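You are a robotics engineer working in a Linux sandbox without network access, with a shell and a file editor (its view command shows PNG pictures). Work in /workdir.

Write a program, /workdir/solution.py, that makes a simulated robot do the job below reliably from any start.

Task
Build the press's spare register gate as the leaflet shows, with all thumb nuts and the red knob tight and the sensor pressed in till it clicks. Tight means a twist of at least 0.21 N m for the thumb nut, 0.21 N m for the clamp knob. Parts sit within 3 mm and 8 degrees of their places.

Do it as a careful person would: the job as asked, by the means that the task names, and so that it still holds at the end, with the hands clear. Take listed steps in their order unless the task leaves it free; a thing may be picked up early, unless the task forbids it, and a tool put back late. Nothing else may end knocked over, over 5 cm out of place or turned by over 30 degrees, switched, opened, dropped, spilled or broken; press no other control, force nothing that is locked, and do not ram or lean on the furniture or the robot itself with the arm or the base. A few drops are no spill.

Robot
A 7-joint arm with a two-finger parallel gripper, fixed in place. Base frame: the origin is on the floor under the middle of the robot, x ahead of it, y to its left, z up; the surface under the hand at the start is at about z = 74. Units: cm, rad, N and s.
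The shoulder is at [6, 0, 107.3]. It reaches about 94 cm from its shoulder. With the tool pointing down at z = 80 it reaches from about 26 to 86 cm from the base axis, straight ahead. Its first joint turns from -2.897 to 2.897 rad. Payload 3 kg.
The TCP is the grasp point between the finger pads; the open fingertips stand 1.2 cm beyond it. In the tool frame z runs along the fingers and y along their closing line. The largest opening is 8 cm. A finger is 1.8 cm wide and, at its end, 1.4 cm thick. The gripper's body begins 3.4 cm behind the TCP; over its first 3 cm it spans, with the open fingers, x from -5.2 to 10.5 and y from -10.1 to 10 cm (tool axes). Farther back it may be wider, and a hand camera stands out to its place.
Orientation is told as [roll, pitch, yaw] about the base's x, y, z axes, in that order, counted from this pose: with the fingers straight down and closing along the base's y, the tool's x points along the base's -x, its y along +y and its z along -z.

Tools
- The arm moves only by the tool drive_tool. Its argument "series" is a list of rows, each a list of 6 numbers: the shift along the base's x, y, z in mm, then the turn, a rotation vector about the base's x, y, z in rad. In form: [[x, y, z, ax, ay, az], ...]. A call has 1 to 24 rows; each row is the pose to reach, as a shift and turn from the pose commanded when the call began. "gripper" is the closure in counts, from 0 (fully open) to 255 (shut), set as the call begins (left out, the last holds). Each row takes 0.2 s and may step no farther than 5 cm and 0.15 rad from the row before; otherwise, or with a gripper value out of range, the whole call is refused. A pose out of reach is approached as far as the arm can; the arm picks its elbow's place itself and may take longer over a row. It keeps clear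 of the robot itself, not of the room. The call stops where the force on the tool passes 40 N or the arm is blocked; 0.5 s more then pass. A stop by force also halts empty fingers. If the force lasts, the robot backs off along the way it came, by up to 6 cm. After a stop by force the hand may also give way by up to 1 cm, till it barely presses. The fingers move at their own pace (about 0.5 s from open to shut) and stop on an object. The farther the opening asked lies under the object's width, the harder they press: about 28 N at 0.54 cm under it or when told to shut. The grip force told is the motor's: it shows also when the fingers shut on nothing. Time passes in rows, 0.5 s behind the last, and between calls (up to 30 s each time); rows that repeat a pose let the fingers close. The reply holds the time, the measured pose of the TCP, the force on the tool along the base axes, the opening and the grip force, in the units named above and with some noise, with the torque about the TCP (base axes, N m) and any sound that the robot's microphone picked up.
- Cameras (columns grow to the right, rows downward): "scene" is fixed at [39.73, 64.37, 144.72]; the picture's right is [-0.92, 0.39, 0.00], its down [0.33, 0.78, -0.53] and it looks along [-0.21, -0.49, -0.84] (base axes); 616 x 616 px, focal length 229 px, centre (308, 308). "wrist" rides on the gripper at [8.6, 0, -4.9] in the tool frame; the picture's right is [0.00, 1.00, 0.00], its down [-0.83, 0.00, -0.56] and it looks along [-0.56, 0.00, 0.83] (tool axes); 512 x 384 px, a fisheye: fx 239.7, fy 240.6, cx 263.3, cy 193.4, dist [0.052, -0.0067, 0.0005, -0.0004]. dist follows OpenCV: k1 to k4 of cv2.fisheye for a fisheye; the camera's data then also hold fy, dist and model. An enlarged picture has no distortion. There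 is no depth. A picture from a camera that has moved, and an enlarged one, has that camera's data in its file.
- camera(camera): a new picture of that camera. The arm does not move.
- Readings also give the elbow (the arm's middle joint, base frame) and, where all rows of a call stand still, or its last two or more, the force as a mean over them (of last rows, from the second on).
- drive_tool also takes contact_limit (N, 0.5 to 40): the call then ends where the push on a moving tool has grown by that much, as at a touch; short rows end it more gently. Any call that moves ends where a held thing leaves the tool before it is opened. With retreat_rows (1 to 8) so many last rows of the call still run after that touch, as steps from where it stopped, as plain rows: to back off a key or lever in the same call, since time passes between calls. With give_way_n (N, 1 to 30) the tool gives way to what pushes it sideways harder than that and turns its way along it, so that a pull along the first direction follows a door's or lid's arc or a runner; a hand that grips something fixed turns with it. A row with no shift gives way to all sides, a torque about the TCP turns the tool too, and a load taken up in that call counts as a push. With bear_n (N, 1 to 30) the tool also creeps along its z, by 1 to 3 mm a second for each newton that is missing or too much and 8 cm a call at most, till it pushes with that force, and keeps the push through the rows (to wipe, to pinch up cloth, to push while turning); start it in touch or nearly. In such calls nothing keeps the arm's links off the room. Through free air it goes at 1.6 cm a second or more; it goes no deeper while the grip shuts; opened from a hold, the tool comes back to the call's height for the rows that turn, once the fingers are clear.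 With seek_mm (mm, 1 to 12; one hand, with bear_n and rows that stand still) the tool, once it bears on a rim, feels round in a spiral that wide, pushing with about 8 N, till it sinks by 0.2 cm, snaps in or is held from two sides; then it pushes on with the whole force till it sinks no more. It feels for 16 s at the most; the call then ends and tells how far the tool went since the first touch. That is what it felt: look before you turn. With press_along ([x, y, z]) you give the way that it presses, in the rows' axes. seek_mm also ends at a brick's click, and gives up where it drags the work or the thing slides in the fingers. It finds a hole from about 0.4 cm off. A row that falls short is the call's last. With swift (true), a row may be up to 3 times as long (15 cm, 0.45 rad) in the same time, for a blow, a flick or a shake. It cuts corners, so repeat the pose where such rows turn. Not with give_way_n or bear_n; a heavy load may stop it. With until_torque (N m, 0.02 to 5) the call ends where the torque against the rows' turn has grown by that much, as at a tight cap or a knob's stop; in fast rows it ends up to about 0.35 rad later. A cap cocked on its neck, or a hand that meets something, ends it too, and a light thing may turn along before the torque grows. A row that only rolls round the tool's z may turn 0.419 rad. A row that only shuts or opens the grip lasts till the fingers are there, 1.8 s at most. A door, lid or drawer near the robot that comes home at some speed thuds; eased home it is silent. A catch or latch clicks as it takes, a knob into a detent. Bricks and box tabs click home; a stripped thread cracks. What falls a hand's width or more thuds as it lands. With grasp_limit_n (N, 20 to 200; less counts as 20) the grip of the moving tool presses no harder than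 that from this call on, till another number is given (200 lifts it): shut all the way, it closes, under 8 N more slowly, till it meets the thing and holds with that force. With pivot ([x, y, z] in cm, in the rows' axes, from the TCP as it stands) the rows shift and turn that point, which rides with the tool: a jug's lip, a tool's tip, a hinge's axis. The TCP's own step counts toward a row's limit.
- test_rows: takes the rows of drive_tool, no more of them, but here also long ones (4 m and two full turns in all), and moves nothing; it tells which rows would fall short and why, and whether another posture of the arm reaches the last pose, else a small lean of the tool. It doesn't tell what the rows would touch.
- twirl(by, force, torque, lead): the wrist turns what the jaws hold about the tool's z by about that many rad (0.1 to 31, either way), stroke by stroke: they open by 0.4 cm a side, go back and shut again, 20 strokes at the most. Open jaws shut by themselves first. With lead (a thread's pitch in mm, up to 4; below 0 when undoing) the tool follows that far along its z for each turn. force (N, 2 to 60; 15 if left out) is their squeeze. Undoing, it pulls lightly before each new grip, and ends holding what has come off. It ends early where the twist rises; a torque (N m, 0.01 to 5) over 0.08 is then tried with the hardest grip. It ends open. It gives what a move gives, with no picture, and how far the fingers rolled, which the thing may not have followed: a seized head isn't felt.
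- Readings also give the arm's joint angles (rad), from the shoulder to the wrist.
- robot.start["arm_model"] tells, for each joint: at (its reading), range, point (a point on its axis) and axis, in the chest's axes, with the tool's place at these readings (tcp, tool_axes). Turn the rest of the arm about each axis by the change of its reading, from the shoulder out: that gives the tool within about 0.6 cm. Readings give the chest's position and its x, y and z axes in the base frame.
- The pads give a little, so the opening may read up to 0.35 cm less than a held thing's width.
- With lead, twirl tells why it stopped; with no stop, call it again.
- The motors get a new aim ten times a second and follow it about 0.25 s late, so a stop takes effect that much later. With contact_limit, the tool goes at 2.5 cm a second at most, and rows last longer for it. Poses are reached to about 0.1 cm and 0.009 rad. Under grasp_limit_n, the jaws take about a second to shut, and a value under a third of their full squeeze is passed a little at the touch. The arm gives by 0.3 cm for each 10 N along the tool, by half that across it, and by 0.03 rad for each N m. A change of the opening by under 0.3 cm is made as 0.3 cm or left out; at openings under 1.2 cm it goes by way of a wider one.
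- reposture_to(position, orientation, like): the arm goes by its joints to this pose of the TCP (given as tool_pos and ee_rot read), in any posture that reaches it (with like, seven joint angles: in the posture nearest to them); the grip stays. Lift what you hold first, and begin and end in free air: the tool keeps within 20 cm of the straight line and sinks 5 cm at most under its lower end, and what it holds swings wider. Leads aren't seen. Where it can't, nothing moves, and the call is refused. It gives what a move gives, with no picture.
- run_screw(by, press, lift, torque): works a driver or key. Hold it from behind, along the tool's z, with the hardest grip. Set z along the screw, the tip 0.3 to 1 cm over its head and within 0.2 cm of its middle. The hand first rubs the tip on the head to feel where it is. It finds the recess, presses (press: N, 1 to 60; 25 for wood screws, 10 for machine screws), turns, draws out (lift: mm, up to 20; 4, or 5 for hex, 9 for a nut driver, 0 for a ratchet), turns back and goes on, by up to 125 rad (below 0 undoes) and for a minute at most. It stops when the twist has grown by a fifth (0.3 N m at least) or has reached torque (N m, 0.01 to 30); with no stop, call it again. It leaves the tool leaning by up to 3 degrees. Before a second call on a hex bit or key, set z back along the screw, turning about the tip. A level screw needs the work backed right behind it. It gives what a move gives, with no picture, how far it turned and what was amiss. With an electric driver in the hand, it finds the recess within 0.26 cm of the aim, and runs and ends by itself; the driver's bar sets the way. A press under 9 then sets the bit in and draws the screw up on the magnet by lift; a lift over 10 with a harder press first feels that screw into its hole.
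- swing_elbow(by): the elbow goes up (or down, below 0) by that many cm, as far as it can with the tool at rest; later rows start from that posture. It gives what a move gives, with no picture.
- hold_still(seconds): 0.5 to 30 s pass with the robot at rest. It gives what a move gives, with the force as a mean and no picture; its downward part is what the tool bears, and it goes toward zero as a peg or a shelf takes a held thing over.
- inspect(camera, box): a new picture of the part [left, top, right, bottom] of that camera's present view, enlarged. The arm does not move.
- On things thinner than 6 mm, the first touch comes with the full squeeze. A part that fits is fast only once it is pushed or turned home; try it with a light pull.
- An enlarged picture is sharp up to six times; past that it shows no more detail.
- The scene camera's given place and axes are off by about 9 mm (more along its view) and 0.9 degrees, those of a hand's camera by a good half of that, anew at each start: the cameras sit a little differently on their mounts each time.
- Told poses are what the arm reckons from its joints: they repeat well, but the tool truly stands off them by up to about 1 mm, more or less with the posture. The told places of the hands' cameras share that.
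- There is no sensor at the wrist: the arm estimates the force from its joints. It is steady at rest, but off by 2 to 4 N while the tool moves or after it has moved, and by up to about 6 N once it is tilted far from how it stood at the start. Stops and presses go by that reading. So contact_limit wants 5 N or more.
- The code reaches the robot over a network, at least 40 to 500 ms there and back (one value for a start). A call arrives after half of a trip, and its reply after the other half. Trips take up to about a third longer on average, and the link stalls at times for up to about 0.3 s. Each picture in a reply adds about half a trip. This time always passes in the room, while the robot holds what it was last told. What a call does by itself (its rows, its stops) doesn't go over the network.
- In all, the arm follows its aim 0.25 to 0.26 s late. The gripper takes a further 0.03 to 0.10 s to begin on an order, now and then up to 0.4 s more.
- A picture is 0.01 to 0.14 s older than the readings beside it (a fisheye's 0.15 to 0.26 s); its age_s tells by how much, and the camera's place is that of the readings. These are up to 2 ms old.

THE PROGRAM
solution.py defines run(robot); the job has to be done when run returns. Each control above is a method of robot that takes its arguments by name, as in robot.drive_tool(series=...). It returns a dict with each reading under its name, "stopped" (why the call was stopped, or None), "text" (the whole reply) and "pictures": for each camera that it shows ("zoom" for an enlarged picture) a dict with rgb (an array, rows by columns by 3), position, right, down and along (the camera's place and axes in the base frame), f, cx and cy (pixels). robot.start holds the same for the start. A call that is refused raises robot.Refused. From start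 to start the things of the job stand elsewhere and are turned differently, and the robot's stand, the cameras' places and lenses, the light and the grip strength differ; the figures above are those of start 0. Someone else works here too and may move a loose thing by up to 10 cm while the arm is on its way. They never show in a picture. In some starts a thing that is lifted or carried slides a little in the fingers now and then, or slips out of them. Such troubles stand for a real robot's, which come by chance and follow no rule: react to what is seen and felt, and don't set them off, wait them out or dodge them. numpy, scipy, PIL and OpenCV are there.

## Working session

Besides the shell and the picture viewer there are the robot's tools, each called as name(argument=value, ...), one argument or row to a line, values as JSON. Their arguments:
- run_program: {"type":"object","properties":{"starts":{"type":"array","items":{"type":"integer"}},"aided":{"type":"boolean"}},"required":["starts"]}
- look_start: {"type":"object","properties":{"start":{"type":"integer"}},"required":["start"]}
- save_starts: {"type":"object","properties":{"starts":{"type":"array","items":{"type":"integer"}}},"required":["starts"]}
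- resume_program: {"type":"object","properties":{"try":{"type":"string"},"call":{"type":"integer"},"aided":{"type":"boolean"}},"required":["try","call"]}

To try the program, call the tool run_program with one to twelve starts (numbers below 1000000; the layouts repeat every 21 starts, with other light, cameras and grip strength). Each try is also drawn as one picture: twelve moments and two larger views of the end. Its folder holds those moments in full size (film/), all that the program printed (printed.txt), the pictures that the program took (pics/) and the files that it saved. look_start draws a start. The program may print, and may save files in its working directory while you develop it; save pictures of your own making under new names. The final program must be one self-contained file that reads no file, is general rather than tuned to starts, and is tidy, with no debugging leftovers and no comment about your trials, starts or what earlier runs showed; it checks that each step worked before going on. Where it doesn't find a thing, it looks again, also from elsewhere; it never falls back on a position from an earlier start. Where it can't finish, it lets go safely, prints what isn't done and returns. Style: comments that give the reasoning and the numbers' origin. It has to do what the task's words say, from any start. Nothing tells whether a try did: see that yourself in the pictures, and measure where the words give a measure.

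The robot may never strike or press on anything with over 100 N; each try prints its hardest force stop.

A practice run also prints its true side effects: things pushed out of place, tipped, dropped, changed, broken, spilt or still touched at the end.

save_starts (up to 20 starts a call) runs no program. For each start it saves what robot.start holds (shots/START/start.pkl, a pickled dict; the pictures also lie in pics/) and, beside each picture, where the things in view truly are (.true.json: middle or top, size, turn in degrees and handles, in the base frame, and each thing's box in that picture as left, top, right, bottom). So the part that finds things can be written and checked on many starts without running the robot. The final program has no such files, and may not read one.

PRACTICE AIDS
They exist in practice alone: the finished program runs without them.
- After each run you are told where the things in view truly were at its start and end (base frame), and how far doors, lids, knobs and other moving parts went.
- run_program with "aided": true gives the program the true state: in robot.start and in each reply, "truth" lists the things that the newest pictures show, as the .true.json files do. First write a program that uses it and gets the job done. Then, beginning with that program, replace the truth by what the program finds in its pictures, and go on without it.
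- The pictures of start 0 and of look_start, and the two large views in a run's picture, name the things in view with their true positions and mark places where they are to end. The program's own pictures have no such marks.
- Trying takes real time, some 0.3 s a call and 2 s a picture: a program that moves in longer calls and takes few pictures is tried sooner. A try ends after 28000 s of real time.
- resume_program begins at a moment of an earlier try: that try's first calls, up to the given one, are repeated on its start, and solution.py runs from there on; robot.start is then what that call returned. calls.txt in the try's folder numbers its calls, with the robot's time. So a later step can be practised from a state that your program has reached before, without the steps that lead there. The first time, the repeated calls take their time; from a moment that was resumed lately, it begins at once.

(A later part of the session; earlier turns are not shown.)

run_program(
  starts=[25,42,44,47,49,51,55,57],
)

```text
start 25: the program ran to its end; ended at 1291 s after 723 calls; force stops 0; side effects: none; picture: runs/044_start25/film.png
truly, at the start (base frame, cm): drive roller middle [12.3, 79.5, 76.6], turned 46.0 degrees; pinch roller middle [8.0, 83.6, 76.6], turned 46.0 degrees; bridge bar middle [16.0, 70.8, 74.6], turned 41.0 degrees; head stop bar middle [21.7, 63.9, 74.7], turned -126.0 degrees; stop finger middle [63.0, 48.2, 76.6], turned -45.0 degrees; stop finger middle [67.0, 44.2, 76.6], turned -45.0 degrees; stop finger middle [71.0, 40.3, 76.6], turned -45.0 degrees; stop finger middle [75.0, 36.3, 76.6], turned -45.0 degrees; bearing block middle [56.1, 23.6, 76.2], turned 34.0 degrees; pinch spring middle [52.6, 35.0, 75.0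], turned -120.0 degrees; bearing block middle [55.6, 38.4, 76.2], turned -175.0 degrees; side guide middle [46.0, 27.4, 74.7], turned -22.0 degrees; jogger pad middle [28.3, 40.7, 75.1], turned -47.0 degrees; clamp knob middle [34.7, 36.1, 74.8], turned 161.0 degrees; sheet sensor middle [49.0, 18.4, 75.1], turned -112.0 degrees; thumb nut middle [53.3, 63.6, 74.8], turned -51.0 degrees
truly, at the end (base frame, cm): drive roller middle [40.7, 54.8, 76.4], turned -45.0 degrees; pinch roller middle [40.6, 54.9, 78.8], turned -45.0 degrees; bridge bar middle [39.3, 53.3, 85.5], turned -45.0 degrees; head stop bar middle [45.4, 59.6, 76.7], turned -45.0 degrees; stop finger middle [49.7, 55.3, 78.0], turned -45.0 degrees; stop finger middle [46.8, 58.1, 78.0], turned -45.0 degrees; stop finger middle [44.0, 60.9, 78.0], turned -45.0 degrees; stop finger middle [41.2, 63.8, 78.0], turned -45.0 degrees; bearing block middle [48.3, 47.0, 81.6], turned 45.0 degrees; pinch spring middle [32.8, 62.4, 83.8], turned -90.0 degrees; bearing block middle [32.9, 62.4, 81.6], turned -135.0 degrees; pinch spring middle [48.3, 47.0, 83.8], turned 24.0 degrees; side guide middle [43.0, 41.1, 78.3], turned -45.0 degrees; jogger pad middle [26.9, 57.1, 78.7], turned -45.0 degrees; clamp knob middle [41.4, 39.5, 79.8], turned 165.0 degrees; sheet sensor middle [38.0, 52.0, 85.9], turned -76.0 degrees
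583 heard: snap
The gate is built.
real 1122s, cpu 66s, 283 MB

start 42: the program ran to its end; ended at 1751 s after 787 calls; force stops 2, the hardest at 40 N; side effects: none; picture: runs/044_start42/film.png
truly, at the start (base frame, cm): drive roller middle [12.2, 78.8, 76.6], turned 38.0 degrees; pinch roller middle [8.5, 83.5, 76.6], turned 38.0 degrees; bridge bar middle [15.6, 69.2, 74.6], turned 46.0 degrees; head stop bar middle [24.2, 66.4, 74.7], turned 50.0 degrees; stop finger middle [61.7, 41.8, 76.6], turned -51.0 degrees; stop finger middle [65.2, 37.5, 76.6], turned -51.0 degrees; stop finger middle [68.7, 33.1, 76.6], turned -51.0 degrees; stop finger middle [72.2, 28.8, 76.6], turned -51.0 degrees; bearing block middle [73.8, 51.4, 76.2], turned -135.0 degrees; pinch spring middle [52.4, 20.3, 75.0], turned -118.0 degrees; bearing block middle [51.5, 25.5, 76.2], turned -133.0 degrees; pinch spring middle [63.9, 47.6, 75.0], turned -110.0 degrees; side guide middle [23.4, 38.6, 74.7], turned 129.0 degrees; jogger pad middle [34.4, 26.4, 75.1], turned 46.0 degrees; clamp knob middle [49.6, 15.3, 74.8], turned -62.0 degrees; sheet sensor middle [74.7, 40.8, 75.1], turned 176.0 degrees
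truly, at the end (base frame, cm): drive roller middle [37.1, 51.3, 76.4], turned 135.0 degrees; pinch roller middle [37.1, 51.2, 78.8], turned -45.0 degrees; bridge bar middle [35.7, 49.8, 85.5], turned -45.0 degrees; head stop bar middle [41.9, 56.1, 76.7], turned -45.0 degrees; stop finger middle [46.2, 51.7, 78.0], turned -45.0 degrees; stop finger middle [43.4, 54.6, 78.0], turned -45.0 degrees; stop finger middle [40.5, 57.4, 78.0], turned -45.0 degrees; stop finger middle [37.7, 60.3, 78.0], turned -45.0 degrees; bearing block middle [44.9, 43.6, 81.6], turned 45.0 degrees; pinch spring middle [29.5, 59.1, 83.8], turned -148.0 degrees; bearing block middle [29.5, 59.0, 81.6], turned -135.0 degrees; pinch spring middle [45.0, 43.6, 83.8], turned -154.0 degrees; side guide middle [39.5, 37.5, 78.3], turned 135.0 degrees; jogger pad middle [23.3, 53.6, 78.7], turned -45.0 degrees; clamp knob middle [37.9, 35.9, 79.8], turned -29.0 degrees; sheet sensor middle [34.4, 48.5, 85.9], turned 23.0 degrees
649 heard: snap
The gate is built.
real 1422s, cpu 82s, 283 MB

start 44: the program ran to its end; ended at 1517 s after 740 calls; force stops 0; side effects: none; picture: runs/044_start44/film.png
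truly, at the start (base frame, cm): drive roller middle [50.8, 60.6, 76.6], turned 4.0 degrees; pinch roller middle [50.4, 66.5, 76.6], turned 4.0 degrees; bridge bar middle [55.8, 52.5, 74.6], turned 0.0 degrees; head stop bar middle [59.6, 44.8, 74.7], turned -6.0 degrees; stop finger middle [66.7, 1.8, 76.6], turned -86.0 degrees; stop finger middle [67.1, -3.8, 76.6], turned -86.0 degrees; stop finger middle [67.4, -9.4, 76.6], turned -86.0 degrees; stop finger middle [67.8, -15.0, 76.6], turned -86.0 degrees; bearing block middle [39.1, 9.9, 76.2], turned -26.0 degrees; pinch spring middle [52.5, -15.1, 75.0], turned 171.0 degrees; bearing block middle [54.6, 2.9, 76.2], turned 12.0 degrees; pinch spring middle [81.0, -14.5, 75.0], turned -107.0 degrees; side guide middle [84.0, -2.7, 74.7], turned 175.0 degrees; jogger pad middle [40.1, 14.6, 75.1], turned -110.0 degrees; clamp knob middle [54.6, -3.5, 74.8], turned 157.0 degrees; sheet sensor middle [65.7, 6.1, 75.1], turned 166.0 degrees
truly, at the end (base frame, cm): drive roller middle [57.5, 25.0, 76.4], turned -90.0 degrees; pinch roller middle [57.5, 25.0, 78.8], turned -90.0 degrees; bridge bar middle [55.5, 25.0, 85.5], turned -90.0 degrees; head stop bar middle [64.2, 25.1, 76.7], turned -90.0 degrees; stop finger middle [64.3, 23.1, 78.0], turned -90.0 degrees; stop finger middle [64.3, 19.1, 78.0], turned -90.0 degrees; stop finger middle [64.3, 27.1, 78.0], turned -90.0 degrees; stop finger middle [64.3, 31.1, 78.0], turned -90.0 degrees; bearing block middle [57.5, 14.1, 81.6], turned 0.0 degrees; pinch spring middle [57.6, 14.1, 83.8], turned -159.0 degrees; bearing block middle [57.5, 35.9, 81.6], turned 0.0 degrees; pinch spring middle [57.5, 35.9, 83.8], turned -152.0 degrees; side guide middle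 [49.3, 13.6, 78.3], turned 90.0 degrees; jogger pad middle [49.3, 36.4, 78.7], turned -90.0 degrees; clamp knob middle [47.2, 13.6, 79.8], turned 178.0 degrees; sheet sensor middle [53.7, 25.0, 85.9], turned -73.0 degrees
597 heard: snap
The gate is built.
real 1340s, cpu 162s, 272 MB

start 47: the program ran to its end; ended at 2263 s after 978 calls; force stops 1, the hardest at 40 N; side effects: none; picture: runs/044_start47/film.png
truly, at the start (base frame, cm): drive roller middle [56.7, 60.2, 76.6], turned 0.0 degrees; pinch roller middle [56.7, 66.2, 76.6], turned 0.0 degrees; bridge bar middle [60.8, 52.5, 74.6], turned 0.0 degrees; head stop bar middle [58.6, 45.0, 74.7], turned -2.0 degrees; stop finger middle [74.8, 3.7, 76.6], turned -82.0 degrees; stop finger middle [75.6, -1.9, 76.6], turned -82.0 degrees; stop finger middle [76.3, -7.4, 76.6], turned -82.0 degrees; stop finger middle [77.1, -13.0, 76.6], turned -82.0 degrees; bearing block middle [59.8, -13.2, 76.2], turned -82.0 degrees; pinch spring middle [49.0, 1.3, 75.0], turned 34.0 degrees; bearing block middle [64.7, 25.6, 76.8], turned 27.0 degrees; pinch spring middle [73.8, 27.1, 75.0], turned 53.0 degrees; side guide middle [43.6, 13.7, 74.7], turned -136.0 degrees; jogger pad middle [56.6, -1.8, 75.1], turned -60.0 degrees; clamp knob middle [44.6, -8.9, 74.8], turned 69.0 degrees; sheet sensor middle [44.7, -16.7, 75.1], turned 35.0 degrees
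truly, at the end (base frame, cm): drive roller middle [62.5, 25.0, 76.4], turned -90.0 degrees; pinch roller middle [62.5, 25.0, 78.8], turned -90.0 degrees; bridge bar middle [60.5, 25.0, 85.5], turned -90.0 degrees; head stop bar middle [69.2, 25.0, 76.7], turned -90.0 degrees; stop finger middle [69.2, 18.9, 78.0], turned -90.0 degrees; stop finger middle [69.3, 22.9, 78.0], turned -90.0 degrees; stop finger middle [69.2, 31.0, 78.0], turned -89.0 degrees; stop finger middle [69.2, 26.9, 78.0], turned -90.0 degrees; bearing block middle [62.4, 14.1, 81.6], turned 0.0 degrees; pinch spring middle [62.4, 36.0, 83.8], turned -27.0 degrees; bearing block middle [62.4, 35.9, 81.6], turned 90.0 degrees; pinch spring middle [62.3, 14.1, 83.8], turned -22.0 degrees; side guide middle [54.5, 13.6, 78.3], turned 90.0 degrees; jogger pad middle [54.4, 36.4, 78.7], turned -90.0 degrees; clamp knob middle [52.2, 13.6, 79.8], turned 105.0 degrees; sheet sensor middle [58.7, 25.0, 85.9], turned -106.0 degrees
head stop bar: the head stop bar slipped out of the hand
stop finger 3: a move ended early (stopped in row 11: the held thing left the tool)
stop finger 4: no way was found to take the stop finger
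stop finger 4: no way was found to take the stop finger
stop finger 4: no way was found to take the stop finger
right bridge nut: a move ended early (stopped in row 6: the held thing left the tool)
839 heard: snap
The gate is built.
real 1977s, cpu 429s, 276 MB

start 49: the program ran to its end; ended at 1439 s after 794 calls; force stops 3, the hardest at 40 N; side effects: none; picture: runs/044_start49/film.png
truly, at the start (base frame, cm): drive roller middle [3.5, 76.3, 76.6], turned 36.0 degrees; pinch roller middle [-0.1, 81.1, 76.6], turned 36.0 degrees; bridge bar middle [5.4, 65.9, 74.6], turned 45.0 degrees; head stop bar middle [7.5, 57.0, 74.7], turned 49.0 degrees; stop finger middle [49.3, 40.7, 76.6], turned -41.0 degrees; stop finger middle [53.5, 37.0, 76.6], turned -41.0 degrees; stop finger middle [57.8, 33.3, 76.6], turned -41.0 degrees; stop finger middle [62.0, 29.6, 76.6], turned -41.0 degrees; bearing block middle [59.8, 40.4, 76.2], turned -48.0 degrees; pinch spring middle [48.7, 19.3, 75.0], turned -162.0 degrees; bearing block middle [32.0, 26.4, 76.2], turned -5.0 degrees; pinch spring middle [56.5, 17.1, 75.0], turned -42.0 degrees; side guide middle [31.2, 18.7, 74.7], turned 14.0 degrees; jogger pad middle [39.5, 11.0, 75.1], turned -26.0 degrees; clamp knob middle [18.2, 29.7, 74.8], turned -6.0 degrees; sheet sensor middle [71.3, 40.2, 75.1], turned 125.0 degrees
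truly, at the end (base frame, cm): drive roller middle [26.5, 47.8, 76.4], turned -45.0 degrees; pinch roller middle [26.5, 47.8, 78.8], turned -45.0 degrees; bridge bar middle [25.1, 46.2, 85.5], turned -45.0 degrees; head stop bar middle [31.3, 52.5, 76.7], turned -45.0 degrees; stop finger middle [32.7, 51.1, 78.0], turned -45.0 degrees; stop finger middle [29.9, 53.9, 78.0], turned -45.0 degrees; stop finger middle [27.1, 56.7, 78.0], turned -45.0 degrees; stop finger middle [35.6, 48.3, 78.0], turned -45.0 degrees; bearing block middle [18.8, 55.4, 81.6], turned -45.0 degrees; pinch spring middle [18.7, 55.4, 83.8], turned 153.0 degrees; bearing block middle [34.2, 40.0, 81.6], turned 45.0 degrees; pinch spring middle [34.2, 40.0, 83.8], turned -13.0 degrees; side guide middle [28.8, 33.9, 78.3], turned -46.0 degrees; jogger pad middle [12.8, 50.0, 78.7], turned -45.0 degrees; clamp knob middle [27.3, 32.4, 79.8], turned -97.0 degrees; sheet sensor middle [23.9, 44.9, 85.9], turned -52.0 degrees
605 heard: snap
The gate is built.
real 1190s, cpu 94s, 283 MB

start 51: the program ran to its end; ended at 1508 s after 809 calls; force stops 0; side effects: none; picture: runs/044_start51/film.png
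truly, at the start (base frame, cm): drive roller middle [5.5, 71.3, 76.6], turned 37.0 degrees; pinch roller middle [1.9, 76.1, 76.6], turned 37.0 degrees; bridge bar middle [11.9, 65.4, 74.6], turned 45.0 degrees; head stop bar middle [20.4, 62.1, 74.7], turned 50.0 degrees; stop finger middle [52.6, 33.3, 76.6], turned -42.0 degrees; stop finger middle [56.8, 29.5, 76.6], turned -42.0 degrees; stop finger middle [61.0, 25.8, 76.6], turned -42.0 degrees; stop finger middle [65.2, 22.1, 76.6], turned -42.0 degrees; bearing block middle [29.0, 44.9, 76.8], turned -171.0 degrees; pinch spring middle [22.3, 26.6, 75.0], turned -4.0 degrees; bearing block middle [49.5, 8.3, 76.2], turned -163.0 degrees; pinch spring middle [40.8, 9.1, 75.0], turned 121.0 degrees; side guide middle [36.0, 25.6, 74.7], turned -30.0 degrees; jogger pad middle [42.3, 23.1, 75.1], turned 111.0 degrees; clamp knob middle [46.2, 50.5, 74.8], turned -12.0 degrees; sheet sensor middle [60.4, 38.8, 75.1], turned 133.0 degrees
truly, at the end (base frame, cm): drive roller middle [30.1, 44.3, 76.4], turned -45.0 degrees; pinch roller middle [30.0, 44.2, 78.8], turned -45.0 degrees; bridge bar middle [28.7, 42.7, 85.5], turned -45.0 degrees; head stop bar middle [34.8, 49.0, 76.7], turned 135.0 degrees; stop finger middle [39.1, 44.8, 78.0], turned -45.0 degrees; stop finger middle [36.3, 47.6, 78.0], turned -45.0 degrees; stop finger middle [33.4, 50.4, 78.0], turned -45.0 degrees; stop finger middle [30.6, 53.3, 78.0], turned -45.0 degrees; bearing block middle [22.3, 51.8, 81.6], turned -135.0 degrees; pinch spring middle [37.8, 36.4, 83.8], turned 88.0 degrees; bearing block middle [37.8, 36.4, 81.6], turned -135.0 degrees; pinch spring middle [22.4, 51.9, 83.8], turned 76.0 degrees; side guide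 middle [32.4, 30.4, 78.3], turned -45.0 degrees; jogger pad middle [16.3, 46.5, 78.7], turned 135.0 degrees; clamp knob middle [30.8, 28.8, 79.8], turned -55.0 degrees; sheet sensor middle [27.4, 41.4, 85.9], turned -50.0 degrees
left bar nut: the thumb nut is not where it was
657 heard: snap
The gate is built.
real 1366s, cpu 145s, 281 MB

start 55: the program ran to its end; ended at 1588 s after 801 calls; force stops 2, the hardest at 40 N; side effects: none; picture: runs/044_start55/film.png
truly, at the start (base frame, cm): drive roller middle [56.2, 62.2, 76.6], turned -1.0 degrees; pinch roller middle [56.3, 68.2, 76.6], turned -1.0 degrees; bridge bar middle [48.0, 54.1, 74.6], turned -4.0 degrees; head stop bar middle [51.5, 45.3, 74.7], turned 5.0 degrees; stop finger middle [63.0, 1.0, 76.6], turned -91.0 degrees; stop finger middle [62.9, -4.6, 76.6], turned -91.0 degrees; stop finger middle [62.7, -10.2, 76.6], turned -91.0 degrees; stop finger middle [62.6, -15.8, 76.6], turned -91.0 degrees; bearing block middle [43.4, 6.8, 76.2], turned 50.0 degrees; pinch spring middle [50.0, 5.5, 75.0], turned -130.0 degrees; bearing block middle [49.0, -12.8, 76.2], turned -59.0 degrees; pinch spring middle [39.4, 3.0, 75.0], turned 17.0 degrees; side guide middle [34.6, 9.6, 74.7], turned 141.0 degrees; jogger pad middle [41.5, -12.7, 75.1], turned 115.0 degrees; clamp knob middle [69.2, -5.5, 74.8], turned 79.0 degrees; sheet sensor middle [63.0, 18.9, 75.1], turned -83.0 degrees
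truly, at the end (base frame, cm): drive roller middle [52.5, 25.0, 76.4], turned -90.0 degrees; pinch roller middle [52.5, 25.1, 78.8], turned -90.0 degrees; bridge bar middle [50.5, 25.0, 85.5], turned -90.0 degrees; head stop bar middle [59.2, 25.0, 76.7], turned -90.0 degrees; stop finger middle [59.2, 19.0, 78.0], turned -90.0 degrees; stop finger middle [59.2, 23.0, 78.0], turned -90.0 degrees; stop finger middle [59.2, 27.0, 78.0], turned -90.0 degrees; stop finger middle [59.3, 31.0, 78.0], turned -90.0 degrees; bearing block middle [52.4, 14.1, 81.6], turned 180.0 degrees; pinch spring middle [52.6, 36.0, 83.8], turned -130.0 degrees; bearing block middle [52.6, 35.9, 81.6], turned 0.0 degrees; pinch spring middle [52.4, 14.1, 83.8], turned 76.0 degrees; side guide middle [44.5, 13.6, 78.3], turned -90.0 degrees; jogger pad middle [44.3, 36.4, 78.7], turned 90.0 degrees; clamp knob middle [42.2, 13.6, 79.8], turned 104.0 degrees; sheet sensor middle [48.7, 25.0, 85.9], turned -148.0 degrees
right block: a move ended early (stopped in row 6: the held thing left the tool)
660 heard: snap
The gate is built.
real 1495s, cpu 242s, 277 MB

start 57: the program ran to its end; ended at 1690 s after 857 calls; force stops 2, the hardest at 40 N; side effects: none; picture: runs/044_start57/film.png
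truly, at the start (base frame, cm): drive roller middle [49.1, 57.3, 76.6], turned -6.0 degrees; pinch roller middle [49.7, 63.3, 76.6], turned -6.0 degrees; bridge bar middle [50.0, 48.6, 74.6], turned 1.0 degrees; head stop bar middle [54.4, 40.1, 74.7], turned -8.0 degrees; stop finger middle [63.2, -1.0, 76.6], turned -94.0 degrees; stop finger middle [62.7, -6.6, 76.6], turned -94.0 degrees; stop finger middle [62.3, -12.2, 76.6], turned -94.0 degrees; stop finger middle [61.9, -17.8, 76.6], turned -94.0 degrees; bearing block middle [72.9, -3.8, 76.2], turned -57.0 degrees; pinch spring middle [71.2, -10.0, 75.0], turned 101.0 degrees; bearing block middle [49.1, -1.4, 76.2], turned 163.0 degrees; pinch spring middle [41.9, -8.9, 75.0], turned -37.0 degrees; side guide middle [36.3, -3.5, 74.7], turned -23.0 degrees; jogger pad middle [37.3, -23.8, 75.1], turned 155.0 degrees; clamp knob middle [50.1, -8.4, 74.8], turned -52.0 degrees; sheet sensor middle [80.8, -24.0, 75.1], turned 97.0 degrees
truly, at the end (base frame, cm): drive roller middle [52.5, 20.0, 76.4], turned -90.0 degrees; pinch roller middle [52.5, 20.1, 78.8], turned -90.0 degrees; bridge bar middle [50.4, 19.9, 85.5], turned -90.0 degrees; head stop bar middle [59.2, 20.0, 76.7], turned -90.0 degrees; stop finger middle [59.2, 14.0, 78.0], turned -90.0 degrees; stop finger middle [59.2, 18.0, 78.0], turned -90.0 degrees; stop finger middle [59.2, 22.0, 78.0], turned -89.0 degrees; stop finger middle [59.1, 26.0, 78.0], turned -90.0 degrees; bearing block middle [52.5, 9.1, 81.6], turned 90.0 degrees; pinch spring middle [52.4, 30.9, 83.8], turned 56.0 degrees; bearing block middle [52.4, 30.9, 81.6], turned -180.0 degrees; pinch spring middle [52.5, 9.1, 83.8], turned 82.0 degrees; side guide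 middle [44.5, 8.6, 78.3], turned -90.0 degrees; jogger pad middle [44.4, 31.4, 78.7], turned 90.0 degrees; clamp knob middle [42.2, 8.6, 79.8], turned -11.0 degrees; sheet sensor middle [48.6, 19.9, 85.9], turned -22.0 degrees
left bridge nut: a move ended early (stopped in row 6: the held thing left the tool)
left bridge nut: the thumb nut is not where it was
657 heard: thud
sheet sensor: a move ended early (stopped in row 6: the held thing left the tool)
698 heard: snap
The gate is built.
real 1392s, cpu 109s, 272 MB
```

```bash
cd /workdir && sed -n '/===== stop finger 3/,/===== drive/p' runs/044_start47/log.txt | grep -v "far\|down None\|carrier\|sought\|lowered\|in hand" | cut -c1-165 | head -60
```

```text
[308 627s] ===== stop finger 3 real 563s
[308 627s] plan stop finger 0.042 [76.324 -7.406 76.517] pitch 0.061 False
[313 634s] near 0.974 [-0.04   0.16  -0.05  -0.001  0.001 -0.021] low 0.53 
[315 639s] shut 0.76 0.8 [ 1.2 -1.4  1.8] 33.2
[318 640s] STOP stopped in row 11: the held thing left the tool; the commanded pose is now the measured one
[318 644s] PRINT stop finger 3: a move ended early (stopped in row 11: the held thing left the tool)
[326 664s] sits stop finger 3 0.183 0.233 [-0.044  0.024 -0.037] [-0.    -0.005 -0.003] 
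[326 664s]   study 0.046 0.021 [-0.62   0.011 -0.053  0.007  0.232  0.024]
[326 664s] verify stop finger [6.765 1.993 4.   ] [6.837 2.053 3.844] [-0. -0.  1.] 0.021 
[341 716s]   study 0.0 0.436 [ 0.034  0.015 -0.335  0.057 -0.165 -0.005]
[341 716s] verify stop finger [ 7.279 14.274  0.409] [ 7.332 14.31   0.52 ] [-0.  1. -0.] 0.436 
[349 744s]   study 0.317 0.239 [-0.221 -0.105 -1.224  0.087 -0.662  0.015]
[349 744s] verify stop finger [ 5.351 14.525  1.607] [ 3.481 14.967  1.996] [-0.785 -0.069 -0.615] 0.317 
[356 774s]   study 0.353 0.107 [ 0.165  0.364  0.109 -0.243  0.232 -0.025]
[356 774s] verify stop finger [-1.439 -8.772  5.599] [ -1.355 -10.92    3.661] [-0.227 -0.239 -0.944] 0.353 
[370 808s] found stop finger [ 13.29  -32.631   0.607] [ 0.001 -0.001  1.   ] 0.583
[376 827s]   study 0.045 0.033 [-0.18   0.07  -0.     0.011  0.058 -0.019]
[376 827s] verify stop finger [ 13.285 -32.633   2.607] [ 13.113 -32.725   2.797] [ 0. -0.  1.] 0.033 
[383 855s]   study 0.576 0.611 [-0.021  0.003 -0.006 -0.001  0.033 -0.004]
[383 855s] verify stop finger [-12.57   12.956   0.979] [-11.708  12.339   0.403] [ 0.001 -1.    -0.   ] 0.611 
[383 855s] plan stop finger 0.051 [ 77.138 -12.961  76.51 ] pitch 0.059 False
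[388 874s] near 0.971 [-0.054  0.162 -0.037 -0.001  0.001  0.016] low 0.538 
[390 879s] shut 0.76 0.8 [ 1.  -0.9  2.4] 32.4
[400 893s] sits stop finger 3 0.986 0.826 [-0.015  0.024  0.018] [ 0.001 -0.007 -0.001] 
[400 893s] ===== stop finger 4 real 793s
[400 893s] PRINT stop finger 4: no way was found to take the stop finger
[415 963s]   study 0.611 0.433 [ 0.08   0.937 -0.027  0.006  0.089 -0.   ]
[415 963s] verify stop finger [-12.302   6.315   0.982] [-12.325   4.49    0.92 ] [-0.996 -0.09  -0.005] 0.611 
[415 963s] PRINT stop finger 4: no way was found to take the stop finger
[431 1037s]   study 0.158 0.148 [ 0.06  -0.084 -0.    -0.082 -0.062  0.019]
[431 1037s] verify stop finger [-9.486 14.66   1.581] [-9.287 14.64   1.591] [-1.  0.  0.] 0.148 
[438 1066s]   study 0.19 0.123 [-0.083 -0.067 -0.061  0.051  0.033 -0.004]
[438 1066s] verify stop finger [-8.741 14.649  1.582] [-9.083 14.621  1.709] [-0.998 -0.051  0.033] 0.19 
[445 1094s]   study 0.493 0.504 [-0.002 -0.006  0.012 -0.006  0.    -0.001]
[445 1094s] verify stop finger [-11.649  14.376   2.58 ] [-11.727  12.027   0.517] [-0.  1.  0.] 0.504 
[445 1094s] PRINT stop finger 4: no way was found to take the stop finger
[461 1166s]   study 0.24 0.207 [ 0.199  0.038 -0.421  0.139  0.212  0.046]
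[461 1166s] verify stop finger [-2.416 15.186  1.195] [-2.251 15.381  1.183] [-0.  1.  0.] 0.207 
[468 1193s]   study 0.038 0.033 [ 0.389  0.009 -0.324  0.033 -0.161  0.037]
[468 1193s] verify stop finger [-8.265 13.343  0.385] [-8.494 15.014  1.987] [-0. -0.  1.] 0.033 
[475 1221s]   study 0.334 0.262 [ 0.121 -0.217 -0.146  0.074  0.066  0.032]
[475 1221s] verify stop finger [-12.485   7.793   0.981] [-12.412   7.79    1.098] [-0.995 -0.067 -0.073] 0.334 
[475 1221s] unwind first [-0.124  0.342  0.674  2.393 -1.497  0.284 -1.539]
[491 1259s] found stop finger [ 6.839 14.484  0.608] [-0.  0.  1.] 0.663
[497 1275s]   study 0.222 0.176 [-0.414  0.133  0.03   0.057  0.236  0.033]
[497 1275s] verify stop finger [ 6.836 14.484  2.608] [ 6.41  14.675  2.604] [ 0. -0.  1.] 0.176 
[504 1307s]   study 0.101 0.092 [-0.222  0.325 -0.007  0.072  0.046 -0.053]
[504 1307s] verify stop finger [ 14.556 -37.816   2.606] [ 14.572 -37.454   2.637] [-0. -0.  1.] 0.092 
[511 1334s]   study 0.85 0.837 [-0.004 -0.02  -0.005 -0.008  0.001 -0.002]
[511 1334s] verify stop finger [10.462 -4.855  0.417] [10.228 -6.015  2.076] [ 0.001 -0.001  1.   ] 0.837 
[511 1334s] plan stop finger 2.014 [72.636 18.977 75.995] pitch 15.042 False
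[516 1350s] near 0.972 [-0.032  0.037 -0.096  0.    -0.002  0.001] low -0.039 
[518 1354s] shut 1.93 2.0 [ 2.  -1.3  2.3] 33.1
[530 1374s] sits stop finger 4 0.986 0.847 [-0.064 -0.011 -0.015] [ 0.006 -0.003  0.   ] 
[530 1374s] ===== drive roller real 1335s
```

```bash
cd /workdir && ls && wc -l src/* && cat dev/build.sh && cat src/40_scene*
```

```text
dev
pics
runs
shots
solution.py
src
start0
view
    21 src/00_head.py
    65 src/10_geom.py
   119 src/20_shapes.py
   146 src/25_models.py
    24 src/27_seats.py
   296 src/30_vision.py
    74 src/35_calib.py
   350 src/40_scene.py
   178 src/50_arm.py
   285 src/55_grasp.py
   205 src/60_survey.py
   197 src/65_handle.py
   301 src/70_job.py
   114 src/90_dev.py
  2375 total
#!/bin/bash
cd /workdir
if [ "$1" = final ]; then cat src/[0-8]*.py | grep -v '# DEV$' > solution.py; else cat src/[0-9]*.py > solution.py; fi
python -m py_compile solution.py && rm -rf __pycache__; wc -l solution.py


# ---------------------------------------------------------------- what lies where
class Thing:
    def __init__(self, kind, pose):
        self.kind, self.shape, self.pose = kind, kind.shape, pose
        self.seated = False             # built into the gate
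        self.studied = False            # measured from three sides where it lies
        self.escapes = 0                # how often in a row the fingers have failed to get hold of it

    @property
    def middle(self):
        return apply(self.pose, self.shape.middle)


class TopView:
    """The bench from straight above, pieced together from the steepest picture of each spot."""
    CELL = 0.25

    def __init__(self, pics, low, high, level):
        self.xs, self.ys = (np.arange(a, b, self.CELL) for a, b in zip(low, high))
        self.grid = np.stack(np.broadcast_arrays(self.xs[None], self.ys[:, None], level), -1)
        self.tones = np.full(self.grid.shape, 9.0, np.float32)          # like nothing
        self.source = np.full(self.grid.shape[:2], -1)
        self.pics = pics
        best = np.zeros(self.grid.shape[:2])
        for k, pic in enumerate(pics):
            steep = (pic.eye[2] - level) / norm(self.grid - pic.eye, axis=2)
            use = steep > np.maximum(best, 0.4)
            use[use] = in_sight(pic, self.grid[use], (), 1)
            self.tones[use] = tones(pic.sample(pic.soft, pic.project(self.grid)))[use]
            best[use], self.source[use] = steep[use], k

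    def within(self, outline):
        """The cells inside a convex outline."""
        corners = np.round((outline - self.grid[0, 0, :2]) / self.CELL).astype(np.int32)
        return cv2.fillConvexPoly(np.zeros(self.source.shape, np.uint8), corners, 1) > 0

    def shows(self, thing, blockers):
        """Whether a thing lies within the view, and most of it in sight."""
        pts = apply(thing.pose, thing.shape.skin(1.5))
        inside = (pts[:, :2] > self.grid[0, 0, :2]) & (pts[:, :2] < self.grid[-1, -1, :2])
        return inside.all(1).mean() > 0.5 and share_in_sight(self.pics, pts, blockers) > 0.5

    def covered(self, thing):
        """The cells in which that thing shows."""
        out = np.zeros(self.source.shape, bool)
        near = norm(self.grid - thing.middle, axis=2) < thing.shape.size + 1
        back = inv(thing.pose)
        for k, pic in enumerate(self.pics):
            use = near & (self.source == k)
            if use.any():
                below = self.grid[use] + (self.grid[use] - pic.eye) * 0.1
                out[use] = thing.shape.hides(apply(back, below), apply(back, pic.eye), 0.1)
        return out

    def peaks(self, like, where, kind, rest, yaws, count):
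        """The places and turns at which the kind's footprint covers its colour best."""
        n = int((kind.shape.size / 2 + 1.5) / self.CELL)
        k = np.arange(-n, n + 1) * self.CELL
        under = np.stack(np.broadcast_arrays(k[None], k[:, None], -1.0), -1).reshape(-1, 3)
        under, above = apply(inv(rest), under), apply(inv(rest), (0, 0, 1e4))
        inner, outer = (np.any([solid.hides(under, above, grow) for solid in kind.cores], 0) for grow in (0, 0.8))
        rim = outer & ~inner
        stamp = (inner / inner.sum() - 0.85 * rim / rim.sum()).reshape(len(k), -1).astype(np.float32)
        best, turns = np.full(like.shape, -1.0), np.zeros(like.shape)
        for yaw in yaws:
            turned = cv2.warpAffine(stamp, cv2.getRotationMatrix2D((n, n), -np.degrees(yaw), 1), stamp.shape)
            match = cv2.filter2D(like, -1, turned, borderType=cv2.BORDER_CONSTANT)
            turns[match > best] = yaw
            best = np.maximum(best, match)
        best *= where
        found = []
        while len(found) < count and best.max() > 0.08:
            i, j = np.unravel_index(best.argmax(), best.shape)
            found.append((self.xs[j], self.ys[i], turns[i, j]))
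            best[np.hypot(self.xs[None] - self.xs[j], self.ys[:, None] - self.ys[i]) < 1.5 + 0.08 * kind.shape.size] = 0
        return found


class Scene:
    """All that is known to be on the bench."""

    def __init__(self, base, pics):
        self.base = Thing(GATE, base)
        self.things = [self.base]
        self.bench = base[2, 3]
        self.clutter = np.zeros((0, 3))         # points on things that are no part of the job
        self.outline = None                     # of the bench top
        self.ghosts = []                        # finds that a closer look did not bear out
        self.misses = []                        # tool poses at which a grasp failed
        # Round the base most of the ground is bare, and greener than anything that lies on it.
        view = TopView(pics, base[:2, 3] - 30, base[:2, 3] + 30, self.bench)
        ground = view.tones[(view.source >= 0) & ~view.covered(self.base)]
        self.bench_tone = np.median(ground[ground[:, 2] > np.percentile(ground[:, 2], 85) - 0.04], 0)

    def of(self, kind):
        return [t for t in self.things if t.kind is kind]

    def loose(self, kinds=COUNTS):
        return [t for t in self.things if t.kind in kinds and not t.seated]

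    def missing(self, *kinds):
        return sum(COUNTS[kind] - len(self.of(kind)) for kind in kinds)

    def on_base(self, thing):
        x, y, _ = apply(inv(self.base.pose), thing.middle)
        return BASE.low[0] < x < BASE.high[0] and abs(y) < 15

    def blockers(self, *but):
        return [(t.shape, t.pose) for t in self.things if t not in but]

    def level(self, x, y):
        """The height of what a thing would rest on there."""
        z = np.arange(0.05, 13, 0.1)
        column = np.c_[x + 0 * z, y + 0 * z, self.bench + z]
        inside = sum(t.shape.distance(apply(inv(t.pose), column)) < 0
                     for t in self.things if t.kind in FIXTURES or t.seated)
        return self.bench + (z[inside > 0].max() + 0.05 if inside.any() else 0)

    def likeness(self, kind, shades):
        """How well these tones suit the kind.  Brass that mirrors a lamp burns out to white."""
        glare = (kind in (BLOCK, BRIDGE)) & (np.abs(shades[..., 0] - 5.6) < 0.1)
        return np.maximum(kind.likeness(shades - self.bench_tone), 0.7 * glare)

    def colour_match(self, kind, pose, pics, blockers):
        """How much of the thing shows in its colour; of several boxes, the worst counts."""
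        shares = []
        for solid in kind.cores:
            pts = solid.skin(max(0.4, solid.size / 25))
            inner = apply(pose, pts + 0.25 * (solid.middle - pts))
            samples = [np.zeros(3)]
            for pic in pics:
                seen = in_sight(pic, apply(pose, pts), blockers) & ~kind.shape.hides(pts, apply(inv(pose), pic.eye))
                if seen.any():
                    shades = tones(pic.sample(pic.soft, pic.project(inner[seen])[None]))[0]
                    samples.append(self.likeness(kind, shades))
            shares.append(np.concatenate(samples).mean())
        return min(shares)

    def hidden(self, thing, tool):
        """How much of a thing's upper half the others hide from the camera, with the tool at that pose."""
        pts, eye = apply(thing.pose, thing.shape.skin(max(0.5, thing.shape.size / 12))), (tool @ CAMERA)[:3, 3]
        pts = pts[pts[:, 2] >= thing.middle[2]]
        return np.any([shape.hides(apply(inv(pose), pts), apply(inv(pose), eye))
                       for shape, pose in self.blockers(thing)], 0).mean()

    def merit(self, kind, pose, support, pics, blockers):
        """From 0 to 1: how well a fitted pose suits the edges and the colour, and whether enough of it shows."""
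        pts = apply(pose, kind.shape.skin(max(1.0, kind.shape.size / 10)))
        seen = share_in_sight(pics, pts, blockers)
        if kind is BLOCK:               # its sides mirror the ground, so a fifth of its edges never show
            support /= 0.8
        return support * min(1, self.colour_match(kind, pose, pics, blockers) / 0.55) * min(1, seen / 0.5)

    def locate(self, kind, pose, pics, reach, blockers, swing=0.0):
        """The best pose within `reach` and `swing` of the given one, and its merit."""
        pts = apply(pose, kind.shape.skin(max(1.0, kind.shape.size / 10)))
        shown = [in_sight(pic, pts, blockers).sum() * np.sqrt(pic.scale(pts.mean(0))) for pic in pics]
        pics = [pics[k] for k in np.argsort(shown)[::-1][:4] if shown[k] > 0.3 * max(shown)]
        if not pics:
            return pose, 0.0
        middle = shift(*apply(pose, kind.shape.middle))
        steps = int(swing * kind.shape.size / 0.5)
        angles = np.linspace(-swing, swing, 2 * steps + 1) if steps else [0]
        turns = [middle @ turn(z=a) @ inv(middle) @ pose for a in angles]
        fits = [fit(kind.shape, start, pics, FLAT, WINDOWS, blockers)
                for _, start in search(kind.shape, turns, pics[0], reach, blockers)[:2]]
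        if fits and kind.shape.size > LONG:
            fits.append(fit(kind.shape, slid(kind.shape, fits[0][0], pics, blockers), pics, FLAT, WINDOWS, blockers))
        pose, support = max(fits, key=lambda f: f[1], default=(pose, 0.0))
        return pose, self.merit(kind, pose, support, pics, blockers)

    def mask(self, pics, *but):
        """Blanks out the edges of the known things, so that no other thing is fitted to them."""
        for pic, thing in itertools.product(pics, [t for t in self.things if t not in but]):
            scale = pic.scale(thing.middle)
            pts = visible_outline(pic, thing.shape, thing.pose, self.blockers(thing, *but), 3 / scale)[0]
            for u, v in np.round(pic.project(apply(thing.pose, pts))).astype(int):
                cv2.circle(pic.free, (u, v), max(2, int(0.12 * scale)), 0, -1)
            pic.maps = {}

    def settled(self, kind, pose):
        """The pose made level on the nearest face, and set on what is under it if it is within 3 mm of that."""
        faces = np.vstack([np.eye(3), -np.eye(3)])
        if not kind.spins:
            faces[0] = unit(pose[2, :3] * (1, 1, 0) + 1e-9)
        up = pose[:3, :3] @ faces[(faces @ pose[2, :3]).argmax()]
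        middle = shift(*apply(pose, kind.shape.middle))
        pose = middle @ turn(*unit(np.cross(up, (0, 0, 1)) + 1e-9) * np.arccos(min(up[2], 1))) @ inv(middle) @ pose
        gap = apply(pose, kind.shape.skin(0.5))[:, 2].min() - self.level(*middle[:2, 3])
        return shift(z=-gap * (abs(gap) < 0.3)) @ pose

    def study(self, thing, pics):
        """Like locate, for a thing that may have fallen and lie any way up, in pictures from several sides."""
        kind, shape, blockers = thing.kind, thing.shape, self.blockers(thing)

        def judge(start, sigma):
            pose, support = fit(shape, start, pics, sigma, WINDOWS, blockers)
            skin = apply(pose, shape.skin(0.5))
            # Some of it may be in a socket or round a stud, but none of it in the bench.
            inside = np.any([other.distance(apply(inv(T), skin)) < -0.2 for other, T in blockers], 0).mean()
            possible = inside < 0.45 and skin[:, 2].min() > self.bench - 0.25
            return pose, possible * self.merit(kind, pose, support, pics, blockers)

        self.mask(pics, thing)
        starts = [thing.pose, *tumble(shape, thing.pose, pics, 2.2, blockers)]
        if shape.size > LONG:
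            starts += [slid(shape, start, pics, blockers) for start in starts]
        free = max((judge(start, np.repeat((0.3, 0.15), 3)) for start in starts), key=lambda f: f[1])
        flat = judge(self.settled(kind, free[0]), FLAT)
        note("  study", free[1], flat[1], between(free[0], flat[0]))  # DEV
        return flat if flat[1] > free[1] - 0.05 else free           # lying flat is by far the likelier

    def clearance(self, shape, pose, others):
        """How far a shape is from the bench and the others; below zero where it cuts into one."""
        skin = apply(pose, np.vstack([shape.skin(0.5), shape.solids[0].mean(1)]))
        return min(skin[:, 2].min() - self.bench, *(s.distance(apply(inv(p), skin)).min() for s, p in others))

    def slots(self):
        """The rack's slots in which no finger is known."""
        poses = [rack.pose @ seat for rack in self.of(RACK) for seat in RACK_SEATS]
        return [pose for pose in poses if all(norm((t.pose - pose)[:3, 3]) > 1 for t in self.of(FINGER))]

    def racked(self, pics):
        """As find, for the rack's slots.  Fingers show poorly there, so their being in a slot counts for much."""
        found = [self.locate(FINGER, pose, pics, 0.4, self.blockers()) for pose in self.slots()]
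        return sorted([(merit + 0.35, pose) for pose, merit in found if merit > 0.2], key=lambda f: -f[0])

    def find(self, kind, view, count, rests):
        """Places at which a thing of that kind may lie that is not yet known, as (merit, pose), the best first."""
        like = self.likeness(kind, view.tones).astype(np.float32)
        for thing in self.things:
            # Something may lie on the base, the rack or the cradle; where it has their colour, it comes last.
            alike = min(1, 3 * kind.likeness(thing.kind.colour[0])) if thing.kind in FIXTURES else np.inf
            like[view.covered(thing)] *= max(0, 1 - 0.75 * alike)
        found, where = self.racked(view.pics) if kind is FINGER else [], view.within(self.outline)
        for rest in rests:
            yaws = kind.yaws(rest, 1.5)
            swing = 0.0 if len(yaws) == 1 else yaws[1] * (2 if kind.shape.size < 8 else 1)
            if kind is LEAFLET:         # it faces the worker, as the base does; the floor's edges do not
                yaws = yaws[np.abs(wrap(yaws - yaw_of(self.base.pose))) < 0.7]
            for x, y, yaw in view.peaks(like, where, kind, rest, yaws, count + 4):
                level = self.level(x, y) if kind.shape.size < LONG else self.bench
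                for way in (0, np.pi) if kind is RACK else (0,):
                    pose, merit = self.locate(kind, shift(x, y, level) @ turn(z=yaw + way) @ rest, view.pics, 1.5,
                                              self.blockers(), swing)
                    # One that seems to cut into something is either false or leans on it.
                    clear = self.clearance(kind.shape, pose, self.blockers()) > -0.35
                    found.append((merit if clear else merit / 2, pose))
        best = []
        for merit, pose in sorted(found, key=lambda f: -f[0]):
            ghost = any(g.kind is kind and norm(g.middle - apply(pose, kind.shape.middle)) < 1.5 for g in self.ghosts)
            if not ghost and (not best or self.clearance(kind.shape, pose, [(kind.shape, p) for _, p in best]) > -0.35):
                best.append((merit, pose))
        return best[:count]

    def add(self, kind, pose, pics):
        """Notes a thing, and what belongs with it."""
        self.things.append(Thing(kind, pose))
        if kind is LEAFLET:
            self.things.append(Thing(STAND, pose @ inv(kind.rests[0])))
        if kind is RACK:
            self.things += [Thing(FINGER, finger) for _, finger in self.racked(pics)[:self.missing(FINGER)]]
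        if kind is PINCH and not self.of(CRADLE):
            under = shift(*pose[:2, 3], self.bench) @ turn(z=np.arctan2(pose[1, 2], pose[0, 2]))
            tries = [self.locate(CRADLE, under @ shift(y=3 * s), pics, 0.3, self.blockers()) for s in SIDES]
            self.things.append(Thing(CRADLE, max(tries, key=lambda t: t[1])[0]))

    def disbelieve(self, thing, pose):
        """Forgets a thing, and keeps the next searches off the pose at which it seemed to be."""
        self.things.remove(thing)
        self.ghosts.append(Thing(thing.kind, pose))

    def recheck(self, view):
        """Forgets the things that this view shows to be gone; returns the parts of which it leaves a doubt."""
        doubted = []
        for thing in self.loose() + self.of(RACK) + self.of(CRADLE):
            if not thing.studied and view.shows(thing, self.blockers(thing)):
                merit = self.locate(thing.kind, thing.pose, view.pics, 0.5, self.blockers(thing), 0.1)[1]
                if merit < 0.3: note("gone", thing.kind.name, merit)  # DEV
                if 0.1 < merit < 0.3 and thing.kind in COUNTS:
                    doubted.append(thing)
                elif merit < 0.3:
                    self.things.remove(thing)
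        return doubted

    def discover(self, view):
        """Notes the things that this view clearly shows lying as usual; returns the new parts."""
        known = self.loose()
        # Large and boldly coloured things come first, and then no longer mislead the search for the others.
        for kind in (LEAFLET, RACK, DRIVE, PINCH, BRIDGE, BAR, GUIDE, PAD, SENSOR, KNOB, SPRING, BLOCK, NUT, FINGER):
            missing = (COUNTS[kind] or 1) - len(self.of(kind))
            if missing > 0:
                for merit, pose in self.find(kind, view, missing, kind.rests[:1]):
                    if merit > (0.55 if COUNTS[kind] else 0.35):
                        note("found", kind.name, (inv(self.base.pose) @ pose)[:3, 3], pose[2, :3], merit)  # DEV
                        self.add(kind, pose, view.pics)
        return [thing for thing in self.loose() if thing not in known]

    def map_clutter(self, view):
        """Notes what is neither bench nor a known thing, and takes it to be 1 cm high."""
        known = np.any([view.covered(t) for t in self.things], 0).astype(np.uint8)
        odd = view.within(self.outline) & (np.abs(view.tones - self.bench_tone) > (1.2, 0.2, 0.09)).any(-1)
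        odd &= (view.source >= 0) & (cv2.dilate(known, np.ones((7, 7))) == 0)
        stale = ((self.clutter[:, :2] > view.grid[0, 0, :2]) & (self.clutter[:, :2] < view.grid[-1, -1, :2])).all(1)
        fresh = view.grid[cv2.erode(odd.astype(np.uint8), np.ones((2, 2))) > 0]
        self.clutter = np.vstack([self.clutter[~stale], fresh])

    def map_bench(self, view):
        """Notes the outline of all that is bench-coloured."""
        green = (np.abs(view.tones - self.bench_tone) < (0.8, 0.12, 0.05)).all(-1).astype(np.uint8)
        hull = cv2.convexHull(cv2.findNonZero(cv2.erode(green, np.ones((5, 5)))))
        self.outline = view.grid[0, 0, :2] + hull[:, 0] * view.CELL

    def inland(self, point):
        """How far a point lies inside the bench's edge."""
        return cv2.pointPolygonTest(self.outline.astype(np.float32), tuple(map(float, point[:2])), True)


class Relief:
    """The heights of all that is on the bench round a point.  What clears it can always rise straight up."""
    CELLS = 400

    def __init__(self, scene, centre, cell, margins, but=()):
        self.cell = cell
        self.low = centre[:2] - cell * self.CELLS / 2
        heights = np.full((self.CELLS, self.CELLS), scene.bench, np.float32)
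        reach = 0.7 * cell * self.CELLS         # to the map's corners
        near = [t for t in scene.things if t not in but and norm(t.middle - centre) < t.shape.size / 2 + reach]
        for pts in [apply(t.pose, t.shape.skin(cell)) for t in near]:
            np.maximum.at(heights, self.cells(pts), pts[:, 2])
        for dx, dy in itertools.product((0, 0.12), repeat=2):
            np.maximum.at(heights, self.cells(scene.clutter + (dx, dy, 0)), scene.clutter[:, 2])
        heights = cv2.morphologyEx(heights, cv2.MORPH_CLOSE, np.ones((3, 3)))
        heights[[0, -1]] = heights[:, [0, -1]] = scene.bench        # what lay outside has piled up on the border
        self.widened = []
        for n in np.round(np.array(margins) / cell).astype(int):
            k = np.arange(-n, n + 1)
            self.widened.append(cv2.dilate(heights, (np.hypot(k[None], k[:, None]) < n + 0.5).astype(np.uint8)))

    def cells(self, pts):
        ij = np.clip(((pts[..., :2] - self.low) / self.cell).astype(int), 0, self.CELLS - 1)
        return ij[..., 0], ij[..., 1]

    def gaps(self, poses, pts):
        """For each margin and pose: the least height of the points over the relief widened by that margin."""
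        world = pts @ poses[:, :3, :3].transpose(0, 2, 1) + poses[:, None, :3, 3]
        cells = self.cells(world)
        return np.array([(world[..., 2] - heights[cells]).min(1) for heights in self.widened])
```

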